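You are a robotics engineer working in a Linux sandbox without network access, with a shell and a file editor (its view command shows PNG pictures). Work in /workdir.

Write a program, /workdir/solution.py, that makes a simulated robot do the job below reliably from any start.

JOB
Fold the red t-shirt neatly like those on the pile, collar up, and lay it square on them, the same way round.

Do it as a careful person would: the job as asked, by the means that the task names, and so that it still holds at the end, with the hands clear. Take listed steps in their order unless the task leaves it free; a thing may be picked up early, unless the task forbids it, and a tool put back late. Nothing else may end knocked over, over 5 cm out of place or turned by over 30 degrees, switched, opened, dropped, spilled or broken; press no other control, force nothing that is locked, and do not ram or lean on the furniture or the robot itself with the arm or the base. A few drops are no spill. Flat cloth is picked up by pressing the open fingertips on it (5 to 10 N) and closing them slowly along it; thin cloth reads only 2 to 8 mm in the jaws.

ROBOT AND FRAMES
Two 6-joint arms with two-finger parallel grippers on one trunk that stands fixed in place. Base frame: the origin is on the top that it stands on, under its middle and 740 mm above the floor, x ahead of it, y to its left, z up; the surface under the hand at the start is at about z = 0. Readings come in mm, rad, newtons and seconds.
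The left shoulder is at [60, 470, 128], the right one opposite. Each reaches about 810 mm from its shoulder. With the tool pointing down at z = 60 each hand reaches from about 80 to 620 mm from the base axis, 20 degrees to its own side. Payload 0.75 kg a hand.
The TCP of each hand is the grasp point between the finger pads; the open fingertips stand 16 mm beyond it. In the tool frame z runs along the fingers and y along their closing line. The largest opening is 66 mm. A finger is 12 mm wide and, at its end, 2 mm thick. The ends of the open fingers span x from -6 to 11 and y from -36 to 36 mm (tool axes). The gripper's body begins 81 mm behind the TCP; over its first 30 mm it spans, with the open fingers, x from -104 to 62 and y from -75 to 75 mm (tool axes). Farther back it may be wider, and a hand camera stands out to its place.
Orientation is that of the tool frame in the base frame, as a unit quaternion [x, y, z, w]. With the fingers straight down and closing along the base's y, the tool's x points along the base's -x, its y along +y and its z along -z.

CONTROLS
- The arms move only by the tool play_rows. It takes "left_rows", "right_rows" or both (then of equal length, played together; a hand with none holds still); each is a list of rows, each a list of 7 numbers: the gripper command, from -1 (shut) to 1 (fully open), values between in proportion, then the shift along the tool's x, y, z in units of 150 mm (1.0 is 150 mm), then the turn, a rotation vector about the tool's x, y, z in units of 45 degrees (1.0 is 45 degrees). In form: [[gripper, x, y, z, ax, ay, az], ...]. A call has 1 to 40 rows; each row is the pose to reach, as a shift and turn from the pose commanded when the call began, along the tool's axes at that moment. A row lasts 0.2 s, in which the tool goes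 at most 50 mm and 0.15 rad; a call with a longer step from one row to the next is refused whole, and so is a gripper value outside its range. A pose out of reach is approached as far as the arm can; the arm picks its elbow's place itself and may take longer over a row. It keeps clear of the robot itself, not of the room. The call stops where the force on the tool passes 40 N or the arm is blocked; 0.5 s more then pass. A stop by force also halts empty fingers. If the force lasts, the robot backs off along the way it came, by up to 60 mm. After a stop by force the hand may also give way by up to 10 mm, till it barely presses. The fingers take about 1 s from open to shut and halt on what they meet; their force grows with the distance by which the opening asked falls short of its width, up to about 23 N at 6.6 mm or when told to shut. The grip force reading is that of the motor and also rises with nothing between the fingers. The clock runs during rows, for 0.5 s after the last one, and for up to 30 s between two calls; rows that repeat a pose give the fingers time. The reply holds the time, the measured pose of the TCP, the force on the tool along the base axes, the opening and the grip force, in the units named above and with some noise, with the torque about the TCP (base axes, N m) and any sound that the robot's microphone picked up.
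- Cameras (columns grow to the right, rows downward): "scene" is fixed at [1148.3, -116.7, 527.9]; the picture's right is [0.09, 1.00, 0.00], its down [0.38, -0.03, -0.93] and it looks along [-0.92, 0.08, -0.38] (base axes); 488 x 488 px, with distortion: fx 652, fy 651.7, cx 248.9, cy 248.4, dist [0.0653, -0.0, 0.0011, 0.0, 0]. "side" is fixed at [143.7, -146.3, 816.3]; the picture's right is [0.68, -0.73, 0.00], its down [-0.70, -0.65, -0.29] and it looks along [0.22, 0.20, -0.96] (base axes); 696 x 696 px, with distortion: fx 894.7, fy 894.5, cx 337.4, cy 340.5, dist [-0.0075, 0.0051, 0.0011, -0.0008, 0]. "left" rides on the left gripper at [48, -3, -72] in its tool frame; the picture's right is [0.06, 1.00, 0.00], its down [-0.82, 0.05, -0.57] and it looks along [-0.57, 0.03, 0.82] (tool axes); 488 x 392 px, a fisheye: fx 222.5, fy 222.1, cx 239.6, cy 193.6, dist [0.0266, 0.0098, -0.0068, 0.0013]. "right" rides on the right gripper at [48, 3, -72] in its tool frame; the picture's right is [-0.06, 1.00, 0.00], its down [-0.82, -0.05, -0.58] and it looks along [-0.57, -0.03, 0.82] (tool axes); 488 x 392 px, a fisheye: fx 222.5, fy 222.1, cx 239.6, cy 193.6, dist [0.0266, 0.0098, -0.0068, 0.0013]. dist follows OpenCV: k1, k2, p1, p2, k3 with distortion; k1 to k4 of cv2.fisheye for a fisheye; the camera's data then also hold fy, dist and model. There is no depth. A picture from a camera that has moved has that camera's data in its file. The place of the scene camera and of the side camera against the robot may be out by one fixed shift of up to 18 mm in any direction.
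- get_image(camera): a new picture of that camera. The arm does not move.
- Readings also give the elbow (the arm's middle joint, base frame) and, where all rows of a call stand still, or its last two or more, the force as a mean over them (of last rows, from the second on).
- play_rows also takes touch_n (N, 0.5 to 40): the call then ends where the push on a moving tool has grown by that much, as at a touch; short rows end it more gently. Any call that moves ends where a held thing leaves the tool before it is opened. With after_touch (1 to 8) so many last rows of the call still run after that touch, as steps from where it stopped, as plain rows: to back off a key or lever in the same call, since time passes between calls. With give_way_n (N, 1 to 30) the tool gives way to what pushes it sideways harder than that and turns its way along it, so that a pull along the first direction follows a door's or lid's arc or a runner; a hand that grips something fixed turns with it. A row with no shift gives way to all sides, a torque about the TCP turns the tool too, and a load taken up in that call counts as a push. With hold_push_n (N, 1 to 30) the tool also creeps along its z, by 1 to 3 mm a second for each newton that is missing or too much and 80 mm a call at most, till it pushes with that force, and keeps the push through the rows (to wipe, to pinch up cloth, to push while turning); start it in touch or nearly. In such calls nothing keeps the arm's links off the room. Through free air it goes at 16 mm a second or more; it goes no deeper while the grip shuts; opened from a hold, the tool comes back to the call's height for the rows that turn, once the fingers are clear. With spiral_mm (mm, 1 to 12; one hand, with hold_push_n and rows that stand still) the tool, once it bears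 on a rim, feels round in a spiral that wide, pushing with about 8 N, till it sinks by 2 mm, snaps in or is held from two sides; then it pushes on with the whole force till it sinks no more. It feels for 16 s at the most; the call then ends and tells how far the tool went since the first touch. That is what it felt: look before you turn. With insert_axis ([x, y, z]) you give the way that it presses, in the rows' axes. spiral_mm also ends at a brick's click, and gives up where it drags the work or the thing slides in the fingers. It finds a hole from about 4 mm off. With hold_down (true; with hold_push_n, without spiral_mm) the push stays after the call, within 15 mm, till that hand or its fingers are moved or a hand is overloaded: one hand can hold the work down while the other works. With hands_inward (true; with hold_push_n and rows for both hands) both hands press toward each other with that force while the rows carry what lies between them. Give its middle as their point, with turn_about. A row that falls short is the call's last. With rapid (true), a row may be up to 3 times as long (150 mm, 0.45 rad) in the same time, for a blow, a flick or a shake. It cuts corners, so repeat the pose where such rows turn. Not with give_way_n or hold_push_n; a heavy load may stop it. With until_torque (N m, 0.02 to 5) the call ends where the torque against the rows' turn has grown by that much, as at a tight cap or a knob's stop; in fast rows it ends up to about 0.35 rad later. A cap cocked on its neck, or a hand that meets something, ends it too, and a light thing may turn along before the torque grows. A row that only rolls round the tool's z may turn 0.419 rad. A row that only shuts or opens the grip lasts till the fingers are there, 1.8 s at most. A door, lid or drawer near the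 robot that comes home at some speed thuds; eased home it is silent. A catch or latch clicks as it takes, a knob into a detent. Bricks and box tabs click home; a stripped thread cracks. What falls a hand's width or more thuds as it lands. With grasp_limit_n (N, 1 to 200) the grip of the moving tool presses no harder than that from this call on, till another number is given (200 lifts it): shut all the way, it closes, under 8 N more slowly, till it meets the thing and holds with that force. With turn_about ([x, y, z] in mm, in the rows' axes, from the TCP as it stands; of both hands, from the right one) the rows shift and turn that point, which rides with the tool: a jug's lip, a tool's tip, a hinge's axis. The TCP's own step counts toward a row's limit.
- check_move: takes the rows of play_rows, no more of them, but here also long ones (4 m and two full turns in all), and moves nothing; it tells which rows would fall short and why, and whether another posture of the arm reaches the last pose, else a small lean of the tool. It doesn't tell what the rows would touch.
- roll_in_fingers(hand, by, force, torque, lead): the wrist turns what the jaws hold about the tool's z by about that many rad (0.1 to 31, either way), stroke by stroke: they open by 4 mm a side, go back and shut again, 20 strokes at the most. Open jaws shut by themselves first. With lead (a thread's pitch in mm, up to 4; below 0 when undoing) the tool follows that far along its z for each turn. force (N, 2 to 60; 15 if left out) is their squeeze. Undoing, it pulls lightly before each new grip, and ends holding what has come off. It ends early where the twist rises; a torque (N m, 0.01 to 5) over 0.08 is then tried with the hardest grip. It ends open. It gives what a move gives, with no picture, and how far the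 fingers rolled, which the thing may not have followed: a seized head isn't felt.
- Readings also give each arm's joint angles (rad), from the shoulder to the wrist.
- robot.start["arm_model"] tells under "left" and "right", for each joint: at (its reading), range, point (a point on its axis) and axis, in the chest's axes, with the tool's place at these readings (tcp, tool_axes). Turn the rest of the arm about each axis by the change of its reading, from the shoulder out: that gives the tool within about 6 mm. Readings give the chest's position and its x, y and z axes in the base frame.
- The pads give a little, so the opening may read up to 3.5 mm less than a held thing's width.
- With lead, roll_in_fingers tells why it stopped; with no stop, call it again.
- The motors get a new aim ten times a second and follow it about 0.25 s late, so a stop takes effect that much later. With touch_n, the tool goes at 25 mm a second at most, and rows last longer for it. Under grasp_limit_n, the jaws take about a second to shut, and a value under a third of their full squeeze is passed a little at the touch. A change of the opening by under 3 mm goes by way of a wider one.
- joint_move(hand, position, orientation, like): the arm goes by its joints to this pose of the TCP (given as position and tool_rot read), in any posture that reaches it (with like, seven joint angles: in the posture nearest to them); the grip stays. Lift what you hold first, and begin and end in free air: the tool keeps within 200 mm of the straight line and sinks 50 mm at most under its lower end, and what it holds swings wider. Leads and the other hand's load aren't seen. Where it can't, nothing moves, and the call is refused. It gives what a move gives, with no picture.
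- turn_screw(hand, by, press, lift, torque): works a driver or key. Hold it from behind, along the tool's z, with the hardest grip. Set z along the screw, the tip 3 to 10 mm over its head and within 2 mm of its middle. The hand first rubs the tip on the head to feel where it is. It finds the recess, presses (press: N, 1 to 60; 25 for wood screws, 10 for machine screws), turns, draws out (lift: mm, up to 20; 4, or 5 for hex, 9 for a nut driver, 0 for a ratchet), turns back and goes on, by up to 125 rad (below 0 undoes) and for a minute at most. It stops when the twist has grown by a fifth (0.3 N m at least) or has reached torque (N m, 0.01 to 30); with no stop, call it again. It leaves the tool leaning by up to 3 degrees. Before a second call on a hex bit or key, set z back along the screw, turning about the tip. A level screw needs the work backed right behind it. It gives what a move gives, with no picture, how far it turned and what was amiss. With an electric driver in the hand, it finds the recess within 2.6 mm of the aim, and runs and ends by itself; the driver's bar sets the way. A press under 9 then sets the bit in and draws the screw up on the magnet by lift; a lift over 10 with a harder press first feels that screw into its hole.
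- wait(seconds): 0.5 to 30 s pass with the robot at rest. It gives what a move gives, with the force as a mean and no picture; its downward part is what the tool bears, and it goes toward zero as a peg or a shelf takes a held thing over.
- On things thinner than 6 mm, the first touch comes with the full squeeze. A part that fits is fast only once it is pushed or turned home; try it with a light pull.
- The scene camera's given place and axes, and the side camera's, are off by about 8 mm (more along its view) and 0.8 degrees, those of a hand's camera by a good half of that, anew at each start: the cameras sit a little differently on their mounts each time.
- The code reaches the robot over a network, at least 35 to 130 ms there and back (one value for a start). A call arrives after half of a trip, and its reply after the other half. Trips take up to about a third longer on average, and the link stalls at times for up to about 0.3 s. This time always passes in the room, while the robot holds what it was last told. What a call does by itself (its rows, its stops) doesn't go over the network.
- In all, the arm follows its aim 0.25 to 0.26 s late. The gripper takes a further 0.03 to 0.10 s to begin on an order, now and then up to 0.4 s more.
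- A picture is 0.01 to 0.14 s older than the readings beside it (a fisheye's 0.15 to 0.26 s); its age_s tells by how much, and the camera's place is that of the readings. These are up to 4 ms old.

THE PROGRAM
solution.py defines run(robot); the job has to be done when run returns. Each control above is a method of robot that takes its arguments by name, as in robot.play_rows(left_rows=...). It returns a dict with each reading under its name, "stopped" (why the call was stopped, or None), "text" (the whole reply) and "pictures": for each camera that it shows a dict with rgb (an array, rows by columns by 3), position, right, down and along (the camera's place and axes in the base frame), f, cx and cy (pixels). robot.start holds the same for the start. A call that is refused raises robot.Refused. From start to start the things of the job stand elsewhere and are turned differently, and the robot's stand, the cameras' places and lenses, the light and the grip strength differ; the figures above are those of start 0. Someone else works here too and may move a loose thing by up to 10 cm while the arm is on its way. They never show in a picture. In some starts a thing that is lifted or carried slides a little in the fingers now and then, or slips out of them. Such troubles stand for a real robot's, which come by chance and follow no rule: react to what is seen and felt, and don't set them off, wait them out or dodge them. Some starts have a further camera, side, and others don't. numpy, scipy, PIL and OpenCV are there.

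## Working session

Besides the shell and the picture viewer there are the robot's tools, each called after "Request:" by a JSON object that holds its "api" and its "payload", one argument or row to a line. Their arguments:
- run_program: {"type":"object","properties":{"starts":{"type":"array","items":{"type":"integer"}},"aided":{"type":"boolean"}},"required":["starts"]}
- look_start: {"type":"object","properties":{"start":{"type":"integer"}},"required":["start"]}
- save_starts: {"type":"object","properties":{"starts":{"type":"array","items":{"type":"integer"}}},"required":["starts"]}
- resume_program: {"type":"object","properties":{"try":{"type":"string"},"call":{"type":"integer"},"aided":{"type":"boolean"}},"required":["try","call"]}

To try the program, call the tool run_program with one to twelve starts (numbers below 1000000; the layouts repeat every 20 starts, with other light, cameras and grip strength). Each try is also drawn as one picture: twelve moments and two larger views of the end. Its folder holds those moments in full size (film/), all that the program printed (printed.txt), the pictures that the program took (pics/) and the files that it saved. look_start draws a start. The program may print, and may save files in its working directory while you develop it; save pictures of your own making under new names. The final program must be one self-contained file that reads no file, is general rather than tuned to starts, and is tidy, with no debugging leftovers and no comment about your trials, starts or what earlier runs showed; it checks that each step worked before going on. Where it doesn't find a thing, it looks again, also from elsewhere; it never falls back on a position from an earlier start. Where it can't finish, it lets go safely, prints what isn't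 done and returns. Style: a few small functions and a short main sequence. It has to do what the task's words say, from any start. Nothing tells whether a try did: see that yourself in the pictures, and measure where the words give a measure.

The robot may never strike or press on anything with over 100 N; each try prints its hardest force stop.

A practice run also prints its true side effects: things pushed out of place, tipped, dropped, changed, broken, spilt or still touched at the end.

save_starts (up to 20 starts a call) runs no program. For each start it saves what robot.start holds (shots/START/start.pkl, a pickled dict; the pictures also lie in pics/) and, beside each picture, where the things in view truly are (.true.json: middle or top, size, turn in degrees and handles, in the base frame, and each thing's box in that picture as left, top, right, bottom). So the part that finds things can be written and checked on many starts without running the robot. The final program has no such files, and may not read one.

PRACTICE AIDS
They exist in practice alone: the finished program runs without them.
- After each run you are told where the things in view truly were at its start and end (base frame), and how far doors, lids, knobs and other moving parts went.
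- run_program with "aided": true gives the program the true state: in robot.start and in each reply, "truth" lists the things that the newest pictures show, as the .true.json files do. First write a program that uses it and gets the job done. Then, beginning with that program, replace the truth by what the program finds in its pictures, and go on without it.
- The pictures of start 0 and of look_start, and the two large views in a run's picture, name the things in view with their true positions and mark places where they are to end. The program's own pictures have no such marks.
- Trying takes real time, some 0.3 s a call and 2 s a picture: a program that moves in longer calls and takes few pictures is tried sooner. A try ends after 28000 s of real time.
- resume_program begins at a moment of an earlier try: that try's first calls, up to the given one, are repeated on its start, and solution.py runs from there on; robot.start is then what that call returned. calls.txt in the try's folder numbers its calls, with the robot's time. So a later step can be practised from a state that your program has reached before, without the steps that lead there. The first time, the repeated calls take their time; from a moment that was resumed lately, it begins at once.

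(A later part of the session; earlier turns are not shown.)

View /workdir/view/a.png

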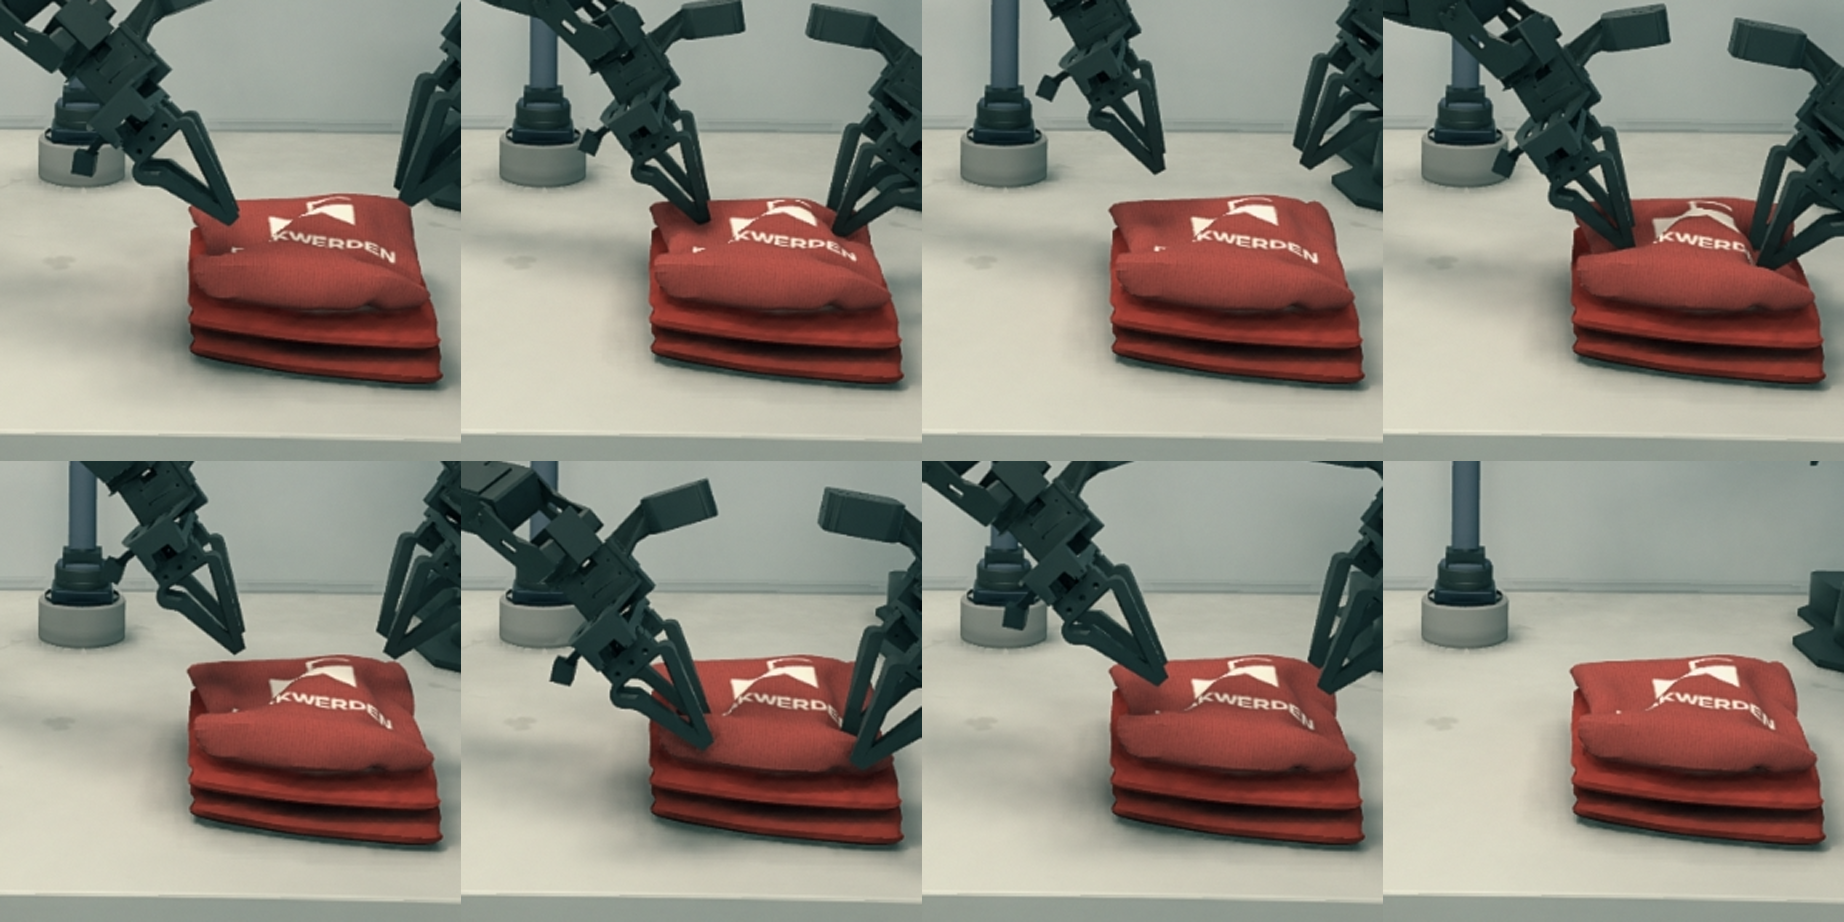

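```bash
cd /workdir && cat src/*.py > solution.py && wc -l src/*.py && cat src/1_geometry.py src/2_arm.py src/3_rig.py
```

```text
  118 src/1_geometry.py
   77 src/2_arm.py
  107 src/3_rig.py
  153 src/4_vision.py
  289 src/5_steps.py
   93 src/6_job.py
  837 total
"""Fold the red t-shirt like those on the pile and lay it square on them, the same way round.

1. The hand cameras find the shirt and the pile. The shirt's outline also shows how far the arms
   truly are from where they are read.
2. Both hands pinch the shirt along one side fold, lift it and lay it down in a zigzag that tucks
   both sides and sleeves under the front, which leaves a strip.
3. If only one arm reaches the pile, that arm slides it to where both do.
4. Both hands pinch the strip across its middle, so that it hangs double, and lay it on the pile
   with the collar half on top.
5. The pile is slid back to where it stood.

Lengths are in mm. A place is [x, y, heading] of a thing's middle, headed away from its collar.
A pose is (position of the TCP, rotation).
"""
import re
from collections import namedtuple
from contextlib import suppress

import cv2
import numpy as np
from scipy.ndimage import binary_dilation, binary_erosion, binary_fill_holes, map_coordinates
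from scipy.spatial.transform import Rotation as Rot

rad = np.radians
HANDS = ("left", "right")
SIDE = {"left": 1, "right": -1}
UP = np.array([0.0, 0.0, 1.0])
OPEN, SHUT = 1.0, -1.0

# The gripper, in its own axes, and how far the joints give under the arm's weight.
TIP = 16.0
CAMERA, GAZE = np.array([48.0, 0, -72]), np.array([-0.5, 0, 0.866])
BODY = np.array([[x, y, z] for x in np.linspace(-104, 62, 8) for y in np.linspace(-75, 75, 7) for z in (-81, -111)])
SAG = rad([0, 0.7, 0.5, 0, 0, 0])

# The shirt lying open, from the neck round to the hem, and where its side folds run.
HALF_SHIRT = [(-216, 0), (-219, 28), (-225, 45), (-231, 54), (-220, 66), (-208, 100), (-192, 138), (-164, 196),
              (-129, 252), (-119, 257), (-28, 202), (-44, 166), (218, 166), (218, 0)]
SHIRT = np.array(HALF_SHIRT + [(u, -v) for u, v in HALF_SHIRT[-2:0:-1]], float)
FOLD = 79.0

# Length, width and the height of the outline, as seen from above.
Shape = namedtuple("Shape", "length width z")
STRIP, PILE, PACKET = Shape(438, 2 * FOLD, 6), Shape(207, 173, 38), Shape(220, 176, 55)
PILE_TOP, PILE_BASE = 42.0, np.array([229.0, 189.0])
PUSH_HEIGHT, PUSH_LEAN = 4.0, rad(10)


class Trouble(Exception):
    """A step did not work."""


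# ---------------------------------------------------------------- geometry

def unit(v):
    return np.asarray(v, float) / (np.linalg.norm(v) + 1e-12)


def heading(angle):
    return np.array([np.cos(angle), np.sin(angle), 0.0])


def bearing(v):
    return np.arctan2(v[1], v[0])


def apart(a, b):
    return np.hypot(a[0] - b[0], a[1] - b[1])


def wrap(angle, period=2 * np.pi):
    return (angle + period / 2) % period - period / 2


def placed(place, points, z):
    """Points given along and across a place, in the base frame at height z."""
    c, s = np.cos(place[2]), np.sin(place[2])
    u, v = np.moveaxis(np.asarray(points, float), -1, 0)
    return np.stack([place[0] + c * u - s * v, place[1] + s * u + c * v, np.full(u.shape, float(z))], -1)


def local(place, points):
    """Points of the base frame, along and across a place."""
    d = np.asarray(points, float)[..., :2] - place[:2]
    return np.stack([d @ heading(place[2])[:2], d @ heading(place[2] + np.pi / 2)[:2]], -1)


def rectangle(size):
    return np.array([(-1, -1), (-1, 1), (1, 1), (1, -1)]) * np.array(size[:2]) / 2


def edge_points(outline, step):
    """Points along a clockwise outline, with their outward normals."""
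    points, normals = [], []
    for a, b in zip(outline, np.roll(outline, -1, 0)):
        n, along = max(1, int(apart(a, b) / step)), unit(b - a)
        points += [a + (b - a) * (i + 0.5) / n for i in range(n)]
        normals += [[-along[1], along[0]]] * n
    return np.array(points), np.array(normals)


def tool(yaw, pitch=0.0, roll=0.0):
    """Fingers down, closing across heading(yaw); pitch points them along it, roll to its left."""
    return Rot.from_euler("ZXY", [yaw, roll, np.pi - pitch])


def yaw_of(rotation):
    return bearing(np.cross(rotation.apply([0, 1, 0]), UP))


def at_tip(point, rotation):
    return point - TIP * rotation.apply(UP), rotation


def shifted(pose, twist):
    return pose[0] + twist[:3], Rot.from_rotvec(twist[3:]) * pose[1]


# ---------------------------------------------------------------- arms

class Arm:
    """One arm's kinematics; error holds six joint offsets and the twist of the camera on its mount."""

    def __init__(self, name, start):
        model = start["arm_model"][name]
        points = np.array(model["point"], float)
        self.name = name
        self.shoulder = points[1] + start["chest position"]
        self.upper = np.linalg.norm(points[3] - points[1])
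        self.fore = np.linalg.norm(points[5] - points[3])
        self.hand = np.linalg.norm(model["tcp"] - points[5])
        self.error = np.zeros(12)
        self.grip = OPEN

    def joints(self, pose):
        """A point on each joint's axis, and the axes."""
        along = pose[1].apply(UP)
        wrist = pose[0] - self.hand * along
        d = wrist - self.shoulder
        span, out = np.linalg.norm(d), heading(bearing(d))
        cosine = (self.upper**2 + span**2 - self.fore**2) / (2 * self.upper * span)
        rise = np.arcsin(d[2] / span) + np.arccos(min(1.0, cosine))
        elbow = self.shoulder + self.upper * (np.cos(rise) * out + np.sin(rise) * UP)
        fore, side = unit(wrist - elbow), np.cross(UP, out)
        axes = np.array([UP, side, side, fore, unit(np.cross(fore, along)), along])
        return np.array([self.shoulder, self.shoulder, elbow, wrist, wrist, wrist]), axes

    def jacobian(self, pose, point):
        points, axes = self.joints(pose)
        return np.vstack([np.cross(axes, point - points).T, axes.T])

    def read_pose(self, reply):
        return np.array(reply[self.name + "_position"], float), Rot.from_quat(reply[self.name + "_tool_rot"])

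    def true_pose(self, reply):
        pose = self.read_pose(reply)
        return shifted(pose, self.jacobian(pose, pose[0]) @ self.error[:6])

    def command(self, pose):
        """The pose to ask for so that the hand truly comes to this one."""
        return shifted(pose, -self.jacobian(pose, pose[0]) @ (self.error[:6] + SAG))

    def camera_map(self, reply, pic):
        """The matrix that turns the arm's error into the twist of its camera."""
        pose = self.read_pose(reply)
        return np.hstack([self.jacobian(pose, pic["position"]), np.kron(np.eye(2), pose[1].as_matrix())])

    def margins(self, pose):
        """Room left to the arm's limits, to the robot's column and to the table, in mm or degrees."""
        pose = self.command(pose)
        (shoulder, _, elbow, wrist, _, _), axes = self.joints(pose)
        body = pose[0] + pose[1].apply(BODY)
        links = np.vstack([np.linspace(elbow, wrist, 8), np.linspace(wrist, pose[0], 8)])
        cosines = [axes[3] @ axes[5], axes[4] @ pose[1].apply([0, 1, 0]), unit(elbow - shoulder)[2]]
        bend, roll, stoop = np.degrees(np.arccos(np.clip(cosines, -1, 1)))
        return np.array([588 - np.linalg.norm(wrist - shoulder), 121 - bend, bend - 12, 165 - roll, 77 - stoop,
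                         np.hypot(*body.T[:2]).min() - 36, np.hypot(*links.T[:2]).min() - 80, body[:, 2].min() - 20])

    def strain(self, pose):
        return float((np.minimum(self.margins(pose), 0) ** 2).sum()) / 16

    def reach(self, tip, rotation):
        """The pose with the fingertips at tip, leaned from the rotation no more than the arm needs."""
        side = np.cross(heading(bearing(tip - self.shoulder)), UP)
        least, best = np.inf, None
        for lean in sorted(rad(np.arange(-30, 81, 2.5)), key=abs):
            pose = at_tip(tip, Rot.from_rotvec(lean * side) * rotation)
            strain = self.strain(pose)
            if strain < least - 0.05:
                least, best = strain, pose
            if strain < 0.05:
                break
        return best


class Rig:
    """Both arms, moved in true poses. A goal is (position, rotation, grip)."""

    def __init__(self, robot):
        self.robot, self.reply = robot, robot.start
        self.arms = {h: Arm(h, robot.start) for h in HANDS}
        self.aim = {}  # the last pose asked of each hand, while it is known
        self.picked = None  # where each hand took the cloth that it holds; None before the first pinch
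        self.strict = True  # doubtful signs count as failure while a step can still be tried again

    def pose(self, h):
        return self.arms[h].true_pose(self.reply)

    def tip(self, h):
        position, rotation = self.pose(h)
        return position + TIP * rotation.apply(UP)

    def thinnest(self):
        return min(self.reply[h + "_grip_width"] for h in HANDS)

    def shots(self, hands):
        return [Shot(self.arms[h], self.reply, self.robot.get_image(camera=h)["pictures"][h]) for h in hands]

    def play(self, rows, **options):
        try:
            self.reply = self.robot.play_rows(**{h + "_rows": np.array(r).tolist() for h, r in rows.items()}, **options)
        except self.robot.Refused as refusal:
            raise Trouble(f"a move was refused: {refusal}") from refusal
        if self.reply["stopped"]:
            self.aim = {}
            raise Trouble(self.reply["stopped"])

    def fingers(self, hands, grip, rows=1, **options):
        for h in hands:
            self.arms[h].grip = grip
        self.play({h: [[grip, 0, 0, 0, 0, 0, 0]] * rows for h in hands}, **options)

    def row(self, h, base, goal):
        (p0, r0), (p1, r1) = self.arms[h].command(base[:2]), self.arms[h].command(goal[:2])
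        return np.r_[goal[2], r0.inv().apply(p1 - p0) / 150, (r0.inv() * r1).as_rotvec() / (np.pi / 4)]

    def move(self, legs, step, hold=0, resume=False):
        """Go through legs (each hand -> goal), from the last goal if resume is set, else from where the hands are."""
        base = {h: (*(self.aim[h] if resume and h in self.aim else self.pose(h)), self.arms[h].grip) for h in legs[0]}
        path = subdivide([base] + legs, step) + legs[-1:] * hold
        self.play({h: [self.row(h, base[h], goals[h]) for goals in path[:40]] for h in base})
        short = re.search(r"out of reach.*?row (\d+)", self.reply["text"])
        done = int(short.group(1)) if short else min(40, len(path))
        for h, (position, rotation, grip) in path[done - 1].items():
            self.aim[h], self.arms[h].grip = (position, rotation), grip
            if short and np.linalg.norm(self.pose(h)[0] - position) > 50:
                self.aim = {}
                raise Trouble(f"the {h} hand cannot reach its place")
        if short:
            self.aim = {}
        if path[done:]:
            self.move(path[done:], step, resume=True)

    def carry(self, legs, grip, step, **options):
        """As move, for legs of hand -> (fingertip, rotation); the hands lean where they must."""
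        self.move([{h: (*self.arms[h].reach(*leg[h]), grip) for h in leg} for leg in legs], step, **options)

    def travel(self, goals, height=150.0):
        """Take empty hands up, across and down to their goals."""
        ways = [self.overpass(h, goal, height) for h, goal in goals.items()]
        self.move([dict(zip(goals, leg)) for leg in zip(*ways)], 45, hold=1)

    def overpass(self, h, goal, height):
        """The hand turns the way its wrist allows, and bows out to its own side while it does."""
        arm, (p0, r0), (p1, r1, grip) = self.arms[h], self.pose(h), goal
        a, b = (np.r_[p[:2], max(p[2], height)] for p in (p0, p1))
        out0, out1 = bearing(a - arm.shoulder), bearing(b - arm.shoulder)
        turn = wrap(yaw_of(r1) - out1) + out1 - wrap(yaw_of(r0) - out0) - out0
        lean = (r1 * (Rot.from_rotvec(turn * UP) * r0).inv()).as_rotvec()
        way = [(*arm.reach(a + TIP * r0.apply(UP), r0), arm.grip)]
        for f in np.linspace(0.2, 1, 5):
            rotation = Rot.from_rotvec((f - 1) * turn * UP) * Rot.from_rotvec((f - 1) * lean) * r1
            bow = np.array([0, SIDE[h] * 200 * f * (1 - f) * min(abs(turn), 1.5), 0])
            way.append((*arm.reach(a + f * (b - a) + bow + TIP * rotation.apply(UP), rotation), grip))
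        return way + [goal]


def subdivide(legs, step):
    """The goals after the first of legs, filled in so that no hand goes more than step at a time."""
    path = []
    for a, b in zip(legs, legs[1:]):
        turns = {h: (a[h][1].inv() * b[h][1]).as_rotvec() for h in a}
        n = 1 + int(0.999 * max(max(np.linalg.norm(b[h][0] - a[h][0]) / step, np.linalg.norm(turns[h]) / 0.13) for h in a))
        path += [{h: (a[h][0] + f * (b[h][0] - a[h][0]), a[h][1] * Rot.from_rotvec(f * turns[h]),
                      a[h][2] + f * (b[h][2] - a[h][2])) for h in a} for f in np.arange(1, n + 1) / n]
    return path


def between(corners, n):
    """n evenly spaced points on each leg from corner to corner."""
    return [p + (q - p) * (i + 1) / n for p, q in zip(corners, corners[1:]) for i in range(n)]


def mirrored_goal(h, x, y, z, yaw, pitch=0, roll=0):
    """A goal given for the left hand, in mm and degrees, as either hand takes it."""
    return np.array([x, SIDE[h] * y, z], float), tool(*rad([SIDE[h] * yaw, pitch, SIDE[h] * roll])), OPEN


def rest(h):
    return mirrored_goal(h, 250, 270, 240, -40)
```

```bash
cd /workdir && cat src/4_vision.py src/5_steps.py
```

```text
# ---------------------------------------------------------------- seeing

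Shot = namedtuple("Shot", "arm reply pic")
Patch = namedtuple("Patch", "place size motif")
RED, BRIGHT = 0.1, 0.45
CELL, CORNER = 2.0, np.array([-150.0, -780.0])
GRID = CORNER + CELL * np.stack(np.meshgrid(np.arange(450), np.arange(780), indexing="ij"), -1)


def camera_twist(shot):
    return shot.arm.camera_map(shot.reply, shot.pic) @ shot.arm.error


def project(pic, points, twist):
    """Pixels of points in a hand's fisheye camera that is off its given place by a twist."""
    axes = Rot.from_rotvec(twist[3:]).apply([pic["right"], pic["down"], pic["along"]])
    q = (points - pic["position"] - twist[:3]) @ axes.T
    r = np.hypot(q[..., 0], q[..., 1]) + 1e-9
    angle = np.minimum(np.arctan2(r, q[..., 2]), 1.5)
    scale = angle * np.polyval([*pic["dist"][3::-1], 1], angle**2) / r
    return q[..., :2] * scale[..., None] * (pic["f"], pic["fy"]) + (pic["cx"], pic["cy"])


def colours(pic):
    """How red and how bright each pixel is, against the table's white."""
    rgb = cv2.GaussianBlur(pic["rgb"].astype(np.float32), (0, 0), 0.7)
    plain = rgb[rgb[..., 0] <= 1.3 * rgb[..., 1]]
    rgb /= plain[plain.sum(1) >= np.percentile(plain.sum(1), 75)].mean(0) + 1
    return (rgb[..., 0] - rgb[..., 1:].mean(2)) / (rgb.sum(2) + 0.15), rgb.mean(2)


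def table_map(shots, z):
    """The shots laid onto the grid at height z: 1 on red cloth, -1 on what is white, 0 where unseen."""
    points, maps = placed(np.zeros(3), GRID, z), []
    for shot in shots:
        pixels = project(shot.pic, points, camera_twist(shot)).astype(np.float32)
        red, light = (cv2.remap(m, pixels, None, cv2.INTER_LINEAR) for m in colours(shot.pic))
        ray = shot.pic["position"] - points
        steep = ray[..., 2] > 0.4 * np.linalg.norm(ray, axis=-1)
        maps.append(steep * np.select([red > RED, light > BRIGHT], [1.0, -1.0]))
    return np.sum(maps, 0) / np.maximum(1, np.count_nonzero(maps, 0))


def stencil(outline, angle, cell):
    """1 inside the turned outline and -1 in a band round it, scaled so that a perfect match scores 1."""
    n = int(np.hypot(*outline.T).max() / cell) + 7
    corners = placed([0, 0, angle], outline, 0)[:, 1::-1] / cell + n
    inside = cv2.fillPoly(np.zeros((2 * n + 1, 2 * n + 1), np.uint8), [np.round(16 * corners).astype(np.int32)], 1, shift=4)
    band = binary_dilation(inside, iterations=6) & (inside == 0)
    return (inside / inside.sum() - band / band.sum()) / 2


def search(seen, outline, near=(0, 0, 0), radius=np.inf, turn=np.pi):
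    """The place within radius and turn of near where the outline matches the map best, and its score."""
    coarse, cells = cv2.resize(seen, None, fx=1 / 3, fy=1 / 3, interpolation=cv2.INTER_AREA), GRID[1::3, 1::3]
    allowed = np.linalg.norm(cells - near[:2], axis=-1) <= radius
    found = []
    for angle in near[2] + np.arange(-turn, turn + 0.01, rad(5)):
        scores = cv2.filter2D(coarse, -1, stencil(outline, angle, 3 * CELL), borderType=cv2.BORDER_CONSTANT)
        scores[~allowed] = -1
        found.append((np.r_[cells.reshape(-1, 2)[scores.argmax()], angle], scores.max()))
    return max(found, key=lambda f: f[1])


def within(place, size):
    return (np.abs(local(place, GRID)) < np.array(size[:2]) / 2).all(-1)


def rim(seen, place, shape):
    """Points where the red patch at place borders on the table."""
    inside = within(place, shape)
    count, labels = cv2.connectedComponents(cv2.morphologyEx(np.uint8(seen > 0), cv2.MORPH_OPEN, np.ones((2, 2))))
    votes = np.bincount(labels[inside], minlength=count + 1)[1:]
    patch = binary_fill_holes(np.isin(labels, 1 + np.flatnonzero(votes > 0.05 * inside.sum())))
    return GRID[patch & ~binary_erosion(patch) & binary_dilation((seen < 0) & ~patch, iterations=4)]


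def fit_patch(seen, place, shape):
    """The rectangle that fits the red patch at place, and where the white motif lies on it."""
    points, start = rim(seen, place, shape), np.r_[place, shape[:2]]
    x, pull = start.copy(), np.array([1e-3, 1e-3, 1.0, 0.05, 0.05])
    for scale in (25, 18, 12, 8, 5, 4, 3):
        q = local(x, points)
        out = np.abs(q) - x[3:] / 2
        axis, miss = out.argmax(1), out.max(1)
        sign, normal = np.sign(np.where(axis, q[:, 1], q[:, 0])), x[2] + axis * np.pi / 2
        J = np.c_[sign[:, None] * np.c_[np.cos(normal), np.sin(normal), np.where(axis, q[:, 0], -q[:, 1])],
                  np.eye(2)[axis] / 2]
        w = 1 / (1 + (miss / scale) ** 2) ** 2
        x += np.linalg.solve(J.T @ (J * w[:, None]) + np.diag(pull), J.T @ (w * miss) + pull * (start - x))
    white = local(x, GRID[within(x, x[3:] - 36) & (seen < 0)])
    return Patch(x[:3], x[3:], np.median(white, 0) if len(white) > 100 else np.zeros(2))


def edge_offsets(maps, at, normal, reach):
    """From each pixel along its normal to the nearest step from red to white, and whether there is one."""
    s = np.arange(-reach - 3, reach + 3.1, 0.5)
    q = at[:, None] + s[None, :, None] * normal[:, None]
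    red, light = (map_coordinates(m, [q[..., 1], q[..., 0]], order=1) for m in maps)
    edge = (red > RED) & (np.roll(red, -1, 1) <= RED) & (np.roll(light, -6, 1) > BRIGHT) & (np.roll(red, 5, 1) > 1.4 * RED)
    edge[:, :6] = edge[:, -7:] = False
    i, j = np.arange(len(at)), np.where(edge, np.abs(s), 1e9).argmin(1)
    return s[j] + 0.5 * (red[i, j] - RED) / (red[i, j] - red[i, j + 1] + 1e-9), edge.any(1)


def fit_shirt(shot, place, spread):
    """The changes of camera twist and place that put the shirt's outline on its edges in a shot.

    Returns them with their information matrix, or None where the outline does not fit.
    """
    maps, twist, prior, x = colours(shot.pic), camera_twist(shot), np.linalg.inv(spread), np.zeros(9)
    points, normals = edge_points(SHIRT, 8)
    steps = np.array([0.1] * 3 + [1e-4] * 3 + [0.1, 0.1, 1e-4])

    def pixels(change, p=points):
        return project(shot.pic, placed(place + change[6:], p, 3), twist + change[:6])

    for reach in (30, 22, 15, 10, 6, 4):
        at = pixels(x)
        normal = (pixels(x, points + normals[:, ::-1] * (1, -1)) - at)[:, ::-1] * (-1, 1)
        normal /= np.linalg.norm(normal, axis=1, keepdims=True) + 1e-9
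        normal *= np.sign((normal * (pixels(x, points + normals) - at)).sum(1, keepdims=True))
        offset, ok = edge_offsets(maps, at, normal, reach)
        if ok.sum() < 30:
            return None
        J = np.stack([((pixels(x + e) - at) * normal).sum(1) for e in np.diag(steps)], 1)[ok] / steps
        offset = offset[ok] + J @ x
        for scale in (reach, reach / 3, reach / 3, reach / 3):
            w = 0.25 / (1 + ((offset - J @ x) / scale) ** 2)
            x = np.linalg.solve(J.T @ (J * w[:, None]) + prior, J.T @ (w * offset))
    return (x, J.T @ (J * w[:, None])) if np.median(np.abs(offset - J @ x)) < 0.9 else None


def calibrate(arms, shots, place, flat):
    """Kalman-filter the shirt's place and, if it is sure to lie flat, the arms' errors; None if too few shots fit."""
    one = flat * np.array([0.017, 0.012, 0.012, 0.045, 0.03, 0.03, 3.5, 3.5, 3.5, 0.005, 0.005, 0.005])
    spread = np.diag(np.r_[one, one, 30, 30, 0.1] ** 2)
    slack = np.diag(np.array([2, 2, 2, 0.005, 0.005, 0.005, 0.1, 0.1, 1e-4]) ** 2)
    state, used = np.r_[arms["left"].error, arms["right"].error, place], dict.fromkeys(HANDS, 0)
    arms["left"].error, arms["right"].error = state[:12], state[12:24]
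    for shot in shots:
        H, k = np.zeros((9, 27)), 12 * HANDS.index(shot.arm.name)
        H[:6, k:k + 12], H[6:, 24:] = shot.arm.camera_map(shot.reply, shot.pic), np.eye(3)
        S = H @ spread @ H.T + slack
        fit = fit_shirt(shot, state[24:], S)
        if fit is not None:
            gain = spread @ H.T @ np.linalg.inv(S)
            spread -= gain @ (S - np.linalg.inv(np.linalg.inv(S) + fit[1])) @ gain.T
            state += gain @ fit[0]
            used[shot.arm.name] += 1
    return state[24:] if min(used.values()) >= 2 or not flat else None


# ---------------------------------------------------------------- looking

LOOKOUTS = [(300, 130, 250, 0, -15, -15), (200, 150, 200, 0, 0, 0), (280, 190, 340, -80, 20, 0),
            (400, 190, 190, -90, 0, 0), (270, 420, 310, 0, -15, 0)]
MORE_LOOKOUTS = [(300, 560, 300, 30, -12, 0), (380, 300, 300, -30, -15, 0), (220, 200, 280, -20, -12, 0)]


def look_round(rig, lookouts):
    shots = []
    for lookout in lookouts:
        rig.move([{h: mirrored_goal(h, *lookout) for h in HANDS}], 45, hold=1)
        shots += rig.shots(HANDS)
    return shots


def find_things(rig):
    """The place of the open shirt and roughly that of the pile; calibrates the arms while the shirt is untouched."""
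    shots = []
    for lookouts in (LOOKOUTS, MORE_LOOKOUTS):
        shots += look_round(rig, lookouts)
        shirt, score = search(table_map(shots, 3), SHIRT)
        shirt = calibrate(rig.arms, shots, shirt, rig.picked is None) if score > 0.45 else None
        if shirt is not None:
            covered = within(shirt, (470, 360)) | within(np.r_[placed(shirt, (-115, 0), 0)[:2], shirt[2]], (230, 540))
            pile, score = search(table_map(shots, 25) * ~covered, rectangle(PILE), turn=np.pi / 2)
            if score > 0.45:
                return shirt, pile
    raise Trouble("I see no red shirt lying open" if shirt is None else "I see no pile")


def look_down(rig, place, z, distance):
    """A shot of place from above, with its long axis running between the fingers."""
    target, options = np.r_[place[:2], z], []
    for h, arm in rig.arms.items():
        for yaw in (place[2], place[2] + np.pi):
            for pitch in range(-30, 21, 5):
                rotation = tool(yaw, rad(pitch))
                pose = target - rotation.apply(CAMERA + distance * GAZE), rotation
                cost = ((pitch + 30) / 25) ** 2 + wrap(yaw - bearing(target - arm.shoulder)) ** 2 / 4
                options.append((cost + arm.strain(pose) + apart(target, arm.shoulder) / 300, h, pose))
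    _, h, pose = min(options, key=lambda o: o[0])
    rig.travel({k: (*pose, OPEN) if k == h else rest(k) for k in HANDS})
    return rig.shots([h])


def measure(rig, name, shape, place, turn=rad(40)):
    """The patch of this shape near place, seen from straight above it."""
    for distance in (380, 380, 430) if shape is not STRIP else (430, 430, 470):
        seen = table_map(look_down(rig, place, shape.z, distance), shape.z)
        found, score = search(seen, rectangle(shape), place, 140, turn)
        if score > 0.4:
            patch = fit_patch(seen, found, shape)
            if apart(patch.place, place) < 45 and abs(wrap(patch.place[2] - place[2], np.pi)) < rad(25):
                return patch
            place = patch.place
    raise Trouble(f"I cannot make out the {name}")


def confirm(rig, hands, outline, z, place):
    """Check from the hovering hands that the thing they came for has not been moved."""
    seen = table_map(rig.shots(hands), z)
    there, around = (search(seen, outline, place, radius, rad(turn))[1] for radius, turn in ((18, 5), (130, 30)))
    if around > there + (0.045 if rig.strict else 0.15):
        raise Trouble("what the hand came for has been moved")


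# ---------------------------------------------------------------- cloth

def hover(rig, grips, opening):
    rig.travel({h: (*at_tip(point + 60 * UP, rotation), opening) for h, (point, rotation) in grips.items()}, 110)


def pinch(rig, grips, opening, enough):
    """Press the open fingertips on the cloth and shut them; too thin a catch is spread out and taken again."""
    rig.move([{h: (*at_tip(point + 3 * UP, rotation), opening) for h, (point, rotation) in grips.items()}], 15)
    for wider, push in ((0, 7), (0.1, 9), (0.2, 10)):
        rig.fingers(HANDS, opening + wider, 4, hold_push_n=push)
        rig.fingers(HANDS, SHUT, hold_push_n=push)
        rig.picked = {h: (rig.tip(h), rig.pose(h)[1]) for h in HANDS}
        if rig.thinnest() >= enough:
            break
    check_hold(rig)


def check_hold(rig):
    if rig.thinnest() < 1:
        raise Trouble("a hand has no cloth in its jaws")


def release(rig, grip):
    rig.fingers(HANDS, grip)
    rig.picked = {}


def best_grip(arm, point, yaw):
    """(cost, extra yaw, pitch) of the plainest grip at point that the arm can take and lift."""
    options = []
    for extra in (-20, -10, 0, 10, 20):
        for pitch in range(-30, 41, 5):
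            position, rotation = at_tip(point, tool(yaw + rad(extra), rad(pitch)))
            strain = max(arm.strain((position + rise * UP, rotation)) for rise in (0, 60))
            options.append(((pitch / 20) ** 2 + (extra / 15) ** 2 + strain, rad(extra), rad(pitch)))
    return min(options)


def plan_side_fold(rig, shirt, pile):
    """Which side to pinch, the hands for its collar and hem ends, their grips, and the place for the strip."""
    options = []
    for side in (1, -1):
        points = placed(shirt, [(-177, side * FOLD), (191, side * FOLD)], 2)
        for hands in (HANDS, HANDS[::-1]):
            costs, extras, pitches = np.transpose([best_grip(rig.arms[h], p, wrap(shirt[2], np.pi))
                                                   for h, p in zip(hands, points)])
            angle = SIDE[hands[1]] * (np.pi / 2 - np.sign(np.cos(pile[2])) * rad(62))
            crowds_pile = np.sin(2 * angle) * pile[1] > 0
            strip = np.array([310, -60 * np.sign(pile[1]), angle])
            options.append((costs.sum() + 5 * crowds_pile, side, hands, points, extras, pitches, strip))
    return min(options, key=lambda o: o[0])[1:]


def fold_sides(rig, shirt, pile):
    """Lift the shirt by one side fold and lay it so that both sides end under the front; returns the strip's place."""
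    side, hands, points, extras, pitches, strip = plan_side_fold(rig, shirt, pile)
    yaw = wrap(shirt[2], np.pi)
    grips = {h: (p, tool(yaw + extra, pitch)) for h, p, extra, pitch in zip(hands, points, extras, pitches)}
    hover(rig, grips, 0.6)
    confirm(rig, HANDS, SHIRT, 3, shirt)
    pinch(rig, grips, 0.6, 2.6)

    a, b = (rig.tip(h) for h in hands)
    turn, inward = wrap(strip[2] - bearing(b - a)), np.sign(np.cos(yaw - shirt[2])) * rad(10)

    def hands_at(middle, f=1.0):
        along = apart(a, b) / 2 * heading(bearing(b - a) + f * turn)
        return {h: (middle + end * along, tool(yaw + f * turn + (1 - f) * extra, (1 - f) * pitch + f * end * inward))
                for h, end, extra, pitch in zip(hands, (-1, 1), extras, pitches)}

    zigzag = [(78, 273 + FOLD), (-30 - FOLD, 2 * FOLD - 9), (3, FOLD - 2), (FOLD - 21, 22), (FOLD - 9, 90)]
    corners = [placed(strip, (0, side * across), z) for across, z in zigzag]
    start = (a + b) / 2 + 25 * UP
    lift = [hands_at(start + f * (corners[0] - start) + (25 * np.sin(np.pi * f) ** 0.5 + 10 * (1 - f), 0, 0), f)
            for f in np.linspace(0, 0.999, 9)]
    rig.carry(lift, SHUT, 25, hold=3)
    check_hold(rig)
    rig.carry([hands_at(p) for p in between(corners[:4], 3)], SHUT, 20, resume=True)
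    release(rig, -0.4)
    rig.carry([hands_at(p) for p in between(corners[3:], 3)[1:]], -0.4, 25, resume=True)
    return strip


def spot(place, along, z):
    """[x, y, z, heading] of a point on a place's long axis."""
    return np.r_[placed(place, (along, 0), z), place[2]]


def astride(middle, reach):
    """Both hands this far to either side of a spot, leaning toward each other."""
    place, pitch = middle[[0, 1, 3]], rad(22 + 0.65 * max(0, 70 - reach))
    sides = {h: SIDE[h] * np.sign(np.cos(place[2])) for h in HANDS}
    return {h: (placed(place, (0, s * reach), middle[2]), tool(place[2] - s * np.pi / 2, pitch)) for h, s in sides.items()}


def landing(pile):
    """The spots by which the doubled strip is set on the pile's collar end, laid along it and left."""
    return [spot(pile, along, PILE_TOP + z) for along, z in ((-132, 262), (-114, 225), (90, 26), (100, 110))]


def fold_onto_pile(rig, strip, pile):
    """Lift the strip by its middle, so that it hangs double, and lay it on the pile."""
    grips = astride(spot(strip.place, -4, 5), max(57, strip.size[1] / 2 - 20))
    hover(rig, grips, 0.5)
    confirm(rig, HANDS, rectangle(strip.size), STRIP.z, strip.place)
    pinch(rig, grips, 0.5, 3.1)

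    a, b = (rig.tip(h) for h in HANDS)
    reach, corners = apart(a, b) / 2, landing(pile)
    start = np.r_[(a + b) / 2, pile[2] + wrap(strip.place[2] - pile[2])]
    lift = [start, np.r_[start[:2], 240, start[3]], corners[0]]
    rig.carry([astride(p, reach) for p in between(lift, 5)], SHUT, 25, hold=3)
    check_hold(rig)
    rig.carry([astride(p, reach) for p in between(corners[:3], 5)], SHUT, 20, resume=True)
    release(rig, -0.3)
    rig.carry([astride(p, reach) for p in between(corners[2:], 5)[2:]], -0.3, 25, resume=True)


# ---------------------------------------------------------------- sliding the pile

def course(place, goal):
    """The smooth way along which a push on one side takes the pile toward goal.

    Returns the places on it, headed along the push, their curvatures, and how far the pushed side is from the middle.
    """
    length = apart(place, goal)
    turn = np.clip(wrap(goal[2] - place[2]), -length / 200, length / 200)
    slant = wrap(bearing(goal - place) - place[2] - turn / 2)
    quarter = round(slant / (np.pi / 2))
    bend = np.clip(6 * (slant - quarter * np.pi / 2), -length / 300, length / 300)
    f = np.linspace(0, 1, 9)
    angles = place[2] + quarter * np.pi / 2 + turn * f + bend * f * (1 - f)
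    points = np.cumsum([(0, 0)] + [heading(a)[:2] for a in (angles[1:] + angles[:-1]) / 2], 0)
    points *= (goal - place)[:2] @ points[-1] / (points[-1] @ points[-1])
    return np.c_[place[:2] + points, angles], (turn + bend * (1 - 2 * f)) / length, PILE_BASE[quarter % 2] / 2


def push_legs(place, goal):
    """The hand that pushes the pile to goal by the side of its lowest shirt; its way in, along and out."""
    h = "left" if place[1] + goal[1] > 0 else "right"
    places, curvatures, depth = course(place, goal)
    backward = np.cos(places[4, 2] + SIDE[h] * np.pi / 4) < 0

    def leg(i, gap=0, z=PUSH_HEIGHT):
        tip = placed(places[i], (-depth - gap, np.clip(-5500 * curvatures[i], -25, 25)), z)
        return tip, tool(places[i, 2] + np.pi, -PUSH_LEAN) if backward else tool(places[i, 2], PUSH_LEAN)

    return (h, [leg(0, 48, 130), leg(0, 48, PUSH_HEIGHT + 10), leg(0, 20), leg(0, 3)], [leg(i) for i in range(1, 9)],
            [leg(8, 28, PUSH_HEIGHT + 7), leg(8, 38, 120)])


def skim(rig, h, legs, trim):
    """Go through legs with the fingertips just over the table; returns the trim of their height for the next."""
    rig.carry([{h: (tip + trim * UP, rotation)} for tip, rotation in legs], OPEN, 24, resume=True)
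    return trim + 0.7 * np.clip(PUSH_HEIGHT - rig.tip(h)[2], -12, 12)


class Pile:
    """The pile as last seen, and its home: where it stood before it was first pushed."""

    def __init__(self):
        self.place = self.home = None
        self.shape = PILE

    def find(self, rig, near):
        """The motif lies toward the end away from the collar."""
        patch = measure(rig, "pile", PILE, near, np.pi / 2)
        if abs(patch.motif[0]) < 12:
            raise Trouble("I cannot tell which way round the pile lies")
        self.place = patch.place + (0, 0, np.pi * (patch.motif[0] < 0))

    def look(self, rig):
        patch = measure(rig, "pile", self.shape, self.place)
        self.place = patch.place
        return patch

    def slide(self, rig, goal):
        h, way_in, along, way_out = push_legs(self.place, goal)
        rig.travel({k: (*rig.arms[h].reach(*way_in[0]), OPEN) if k == h else rest(k) for k in HANDS})
        confirm(rig, [h], rectangle(self.shape), self.shape.z, self.place)
        rig.carry([{h: way_in[1]}], OPEN, 20)
        trim = skim(rig, h, way_in[3:], skim(rig, h, way_in[2:3], 7))
        start = self.place
        if self.home is None:
            self.home = start
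        stride = 2 if apart(start, goal) > 120 else 4
        for i in range(0, len(along), stride):
            if rig.tip(h)[2] > PILE_TOP / 2 - 2:
                raise Trouble("the fingertips ride too high to push the lowest shirt")
            trim = skim(rig, h, along[i:i + stride], trim)
            self.place = start + (i + stride) / len(along) * (goal - start)
        rig.carry([{h: leg} for leg in way_out], OPEN, 25, resume=True)


def awkwardness(rig, legs, lean=15):
    """How much the hands would have to strain, and to lean beyond what is asked, on these legs."""
    cost = 0
    for leg in legs:
        for h, (tip, rotation) in leg.items():
            pose = rig.arms[h].reach(tip, rotation)
            cost += rig.arms[h].strain(pose) + ((pose[1] * rotation.inv()).magnitude() / rad(lean)) ** 2
    return cost


def staging_place(rig, pile, strip):
    """Where, one push away at most and clear of the strip, both hands lay the shirt on the pile most easily."""
    inward, rim_points = -np.sign(pile[1] * np.cos(pile[2])) * np.pi / 2, edge_points(rectangle(PILE_BASE), 30)[0]
    options = [(0, pile)]
    for length in range(40, 441, 20):
        for turn in rad(np.arange(-60, 61, 10)):
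            goal = pile + length * heading(pile[2] + inward + turn / 2) + (0, 0, turn)
            gap = (np.abs(local(strip.place, placed(goal, rim_points, 0))) - strip.size / 2).max(1).min()
            if abs(turn) < length / 220 and gap > 32 and 0 < goal[1] * np.sign(pile[1]) < 300:
                options.append((2 + length / 300 + (turn / rad(40)) ** 2, goal))

    def cost(option):
        hang, _, end, _ = (astride(p, 58) for p in landing(option[1]))
        return option[0] + awkwardness(rig, [hang], 30) + awkwardness(rig, [end])

    return min(options, key=cost)[1]
```

```bash
cd /workdir && cat src/6_job.py; echo ------; cat dev/hooks.py; echo -----; cat dev/sheet.py; ls dev; ls
```

```text
# ---------------------------------------------------------------- the job

def let_go(rig):
    """Lay whatever the hands hold down where they took it, spread it, and draw them back along their fingers."""
    if rig.picked:
        with suppress(Trouble):
            rig.carry([{h: (np.r_[tip[:2], max(tip[2] + 8, share * rig.tip(h)[2])], rotation)
                        for h, (tip, rotation) in rig.picked.items()} for share in (1, 0)], SHUT, 20)
            rig.fingers(HANDS, SHUT, 4, hold_push_n=5)
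            rig.fingers(HANDS, 0.5, hold_push_n=5)
        with suppress(Trouble):
            release(rig, 0.5)
    for h in HANDS:
        if rig.tip(h)[2] < 80:
            position, rotation = rig.pose(h)
            with suppress(Trouble):
                rig.move([{h: (position - 70 * rotation.apply(UP), rotation, rig.arms[h].grip)}], 25)
    with suppress(Trouble):
        rig.travel({h: rest(h) for h in HANDS})


def attempt(step, rig, *args):
    """Do a step. Each looks afresh at its work, so after letting go it can be tried again."""
    for tries_left in (2, 1, 0):
        rig.strict = tries_left > 0
        try:
            return step(rig, *args)
        except Trouble as trouble:
            let_go(rig)
            if not tries_left:
                raise
            print(f"Trying again: {trouble}.")


def make_strip(rig, pile):
    shirt, near = find_things(rig)
    pile.find(rig, near)
    return fold_sides(rig, shirt, pile.place)


def check_strip(rig, place):
    strip = measure(rig, "half-folded shirt", STRIP, place)
    if strip.motif[0] > -30 or strip.size[0] < 370 or strip.size[1] > 230:
        raise Trouble("the sides do not lie folded under the front")
    return strip


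def fetch_pile(rig, pile, strip):
    for _ in range(3):
        pile.look(rig)
        goal = staging_place(rig, pile.place, strip)
        if goal is pile.place:
            return
        pile.slide(rig, goal)
    raise Trouble("the pile is not within reach of both hands")


def stack(rig, pile, strip):
    fold_onto_pile(rig, check_strip(rig, strip.place), pile.place)
    pile.shape = PACKET


def check_stack(rig, pile):
    under, packet = pile.place, pile.look(rig)
    askew = apart(packet.place, under) > 30 or abs(packet.place[2] - under[2]) > rad(15)
    if askew or packet.motif[0] < 12 or any(packet.size > PILE_BASE + 45):
        raise Trouble("it does not lie square and collar up")


def return_pile(rig, pile):
    for allowed in (20, 22, 30, 40):
        pile.look(rig)
        if apart(pile.place, pile.home) < allowed and abs(pile.place[2] - pile.home[2]) < rad(20):
            return
        pile.slide(rig, pile.home)
    raise Trouble("it keeps ending beside it")


def run(robot):
    rig, pile = Rig(robot), Pile()
    try:
        strip = attempt(check_strip, rig, attempt(make_strip, rig, pile))
        attempt(fetch_pile, rig, pile, strip)
        attempt(stack, rig, pile, strip)
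        attempt(check_stack, rig, pile)
    except Trouble as trouble:
        print(f"Not done: the shirt is not folded neatly onto the pile; {trouble}.")
    try:
        if pile.home is not None:
            attempt(return_pile, rig, pile)
    except Trouble as trouble:
        print(f"Not done: the pile is not back in its place; {trouble}.")
    let_go(rig)
------


# ---- DEV HOOKS
import time, pickle
np.set_printoptions(suppress=True, linewidth=200)
_T0 = time.time(); _N = [0]; _CALLS = [0]
def log(*a):
    with open('log.txt', 'a') as f: print(*a, file=f)
def _truth(rig, tag):
    T = rig.reply.get('truth') or []
    f = sorted([t for t in T if t['name'].startswith('folded')], key=lambda t: t['centre'][2]); s = [t for t in T if t['name'] == 'red t-shirt']
    if len(f) == 2 and s:
        pl = np.r_[f[1]['centre'][:2], rad(f[1]['yaw'] - 90)]; s = s[0]
        log('TRUE', tag, 'upper', f[1]['centre'][:2], f[1]['yaw'] - 90, 'lower', local(pl, f[0]['centre']).round(), 'packet', local(pl, s['centre']).round(), 'top', s['top_z'], 'neck', local(pl, s['neck']).round(), 'corners', local(pl, s['corners']).round().astype(int).tolist(), s['lies_open'])
_play = Rig.play
def _p(self, rows, **k):
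    try: _CALLS[0] += 1; _play(self, rows, **k)
    finally:
        r = self.reply; o = '#%d t=%.1f real=%.0f' % (_CALLS[0], r['t'], time.time()-_T0)
        for h in rows: o += ' | %s %s F=%s w=%.1f' % (h[0], self.tip(h).round(0), np.round(r[h+'_force']), r[h+'_grip_width'])
        log(o, r['stopped'] or '', [k+': '+str(v) for k, v in r.items() if 'reach' in k] or '')
Rig.play = _p
_shots = Rig.shots
def _s(self, hands):
    _CALLS[0] += len(hands); return _shots(self, hands)
Rig.shots = _s
_search = search
def search(seen, outline, near=(0, 0, 0), radius=np.inf, turn=np.pi):
    p, s = _search(seen, outline, near, radius, turn); log('SEARCH', len(outline), radius, p[:2], round(np.degrees(p[2])), round(s, 3)); return p, s
_look = look_down; _last = []
def look_down(*a):
    _last[:] = _look(*a); return list(_last)
_measure = measure
def measure(rig, name, shape, place, *a):
    P = _measure(rig, name, shape, place, *a); _N[0] += 1
    tag = {STRIP: 'strip', PILE: 'pile', PACKET: 'packet'}[shape]
    log('MEAS', tag, P.place[:2].round(1), np.degrees(P.place[2]).round(1), P.size.round(1), P.motif.round())
    if tag == 'packet': _truth(rig, tag)
    g = np.stack(np.meshgrid(np.arange(-260, 260.), np.arange(-170, 170.), indexing='ij'), -1)
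    q = project(_last[0].pic, placed(P.place, g, shape.z), camera_twist(_last[0])).astype(np.float32)
    im = cv2.remap(_last[0].pic['rgb'][:, :, ::-1].copy(), q, None, cv2.INTER_CUBIC)
    cv2.rectangle(im, (int(170-P.size[1]/2), int(260-P.size[0]/2)), (int(170+P.size[1]/2), int(260+P.size[0]/2)), (255, 0, 0))
    import os
    if not os.path.exists('m_%s0.png' % tag): cv2.imwrite('m_%s0.png' % tag, im)
    cv2.imwrite('m_%s.png' % tag, im)
    return P
_stage = staging_place
def staging_place(rig, pile, strip):
    g = _stage(rig, pile, strip); log('STAGE', pile[:2].round(), round(np.degrees(pile[2])), '->', g[:2].round(), round(np.degrees(g[2]))); return g
_cal = calibrate
def calibrate(*a):
    p = _cal(*a); log('CAL', p); return p
_attempt = attempt
def attempt(step, rig, *args):
    log('STEP', step.__name__, _CALLS[0])
    enc = lambda a: ('pile', dict(a.__dict__, shape=tuple(a.shape))) if isinstance(a, Pile) else ('patch', tuple(a)) if isinstance(a, Patch) else ('raw', a)
    pickle.dump(dict(arms={h: a.__dict__ for h, a in rig.arms.items()}, args=[enc(a) for a in args], calls=_CALLS[0]), open('state_%s.pkl' % step.__name__, 'wb'))
    return _attempt(step, rig, *args)
def restore(robot, path):
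    D = pickle.load(open(path, 'rb')); rig = Rig.__new__(Rig); rig.robot = robot; rig.reply = robot.start; rig.aim = {}; rig.picked = {}; rig.strict = True; rig.arms = {}
    for h, d in D['arms'].items(): rig.arms[h] = Arm.__new__(Arm); rig.arms[h].__dict__.update(d)
    if 'left_position' not in rig.reply or 'right_position' not in rig.reply: rig.reply = robot.wait(seconds=0.5)
    out = [rig]
    for kind, v in D['args']:
        if kind == 'pile': p = Pile(); p.place, p.home, p.shape = v['place'], v['home'], Shape(*v['shape']); v = p
        out.append(Patch(*v) if kind == 'patch' else v)
    return out
-----
import cv2,numpy as np,os,sys,glob
run,tags=sys.argv[1],sys.argv[2].split(',')
S=sys.argv[3].split(',') if len(sys.argv)>3 else sorted((d.split('start')[1] for d in glob.glob(f'/workdir/runs/{run}_start*')),key=int)
per=6 if len(S)>8 else max(len(S),1); sc=min(1.,1900/340/per); rows=[]
for i in range(0,len(S),per):
  for t in tags:
    r=[]
    for s in (S[i:i+per]+['']*per)[:per]:
        f=f'/workdir/runs/{run}_start{s}/m_{t}.png'
        im=cv2.imread(f) if os.path.exists(f) else np.zeros((520,340,3),np.uint8)
        if 'strip' not in t: im=im[105:415]
        im=cv2.resize(im,None,fx=sc,fy=sc,interpolation=cv2.INTER_AREA); cv2.putText(im,s+' '+t,(3,15),0,.5,(0,0,0),1)
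        r.append(im)
    rows.append(np.hstack(r))
cv2.imwrite('/workdir/view/a.png',np.vstack(rows))
act.py
cal.py
cam.py
common.py
common2.py
core.py
dbg.py
e1.py
e2.py
e3.py
e4.py
e5.py
e6.py
e7.py
e8.py
e9.py
fit.py
hooks.py
kin.py
lib.py
mk.sh
mkres.py
mock.py
mock2.py
mont.py
piles.py
plan1.py
probe.py
res.py
sag.py
see.py
sheet.py
t_col.py
t_see.py
t_stage.py
top.py
x_pat.py
x_push.py
x_ret.py
xp.sh
xr.sh
data
dev
pics
runs
shots
solution.py
src
start0
view
```

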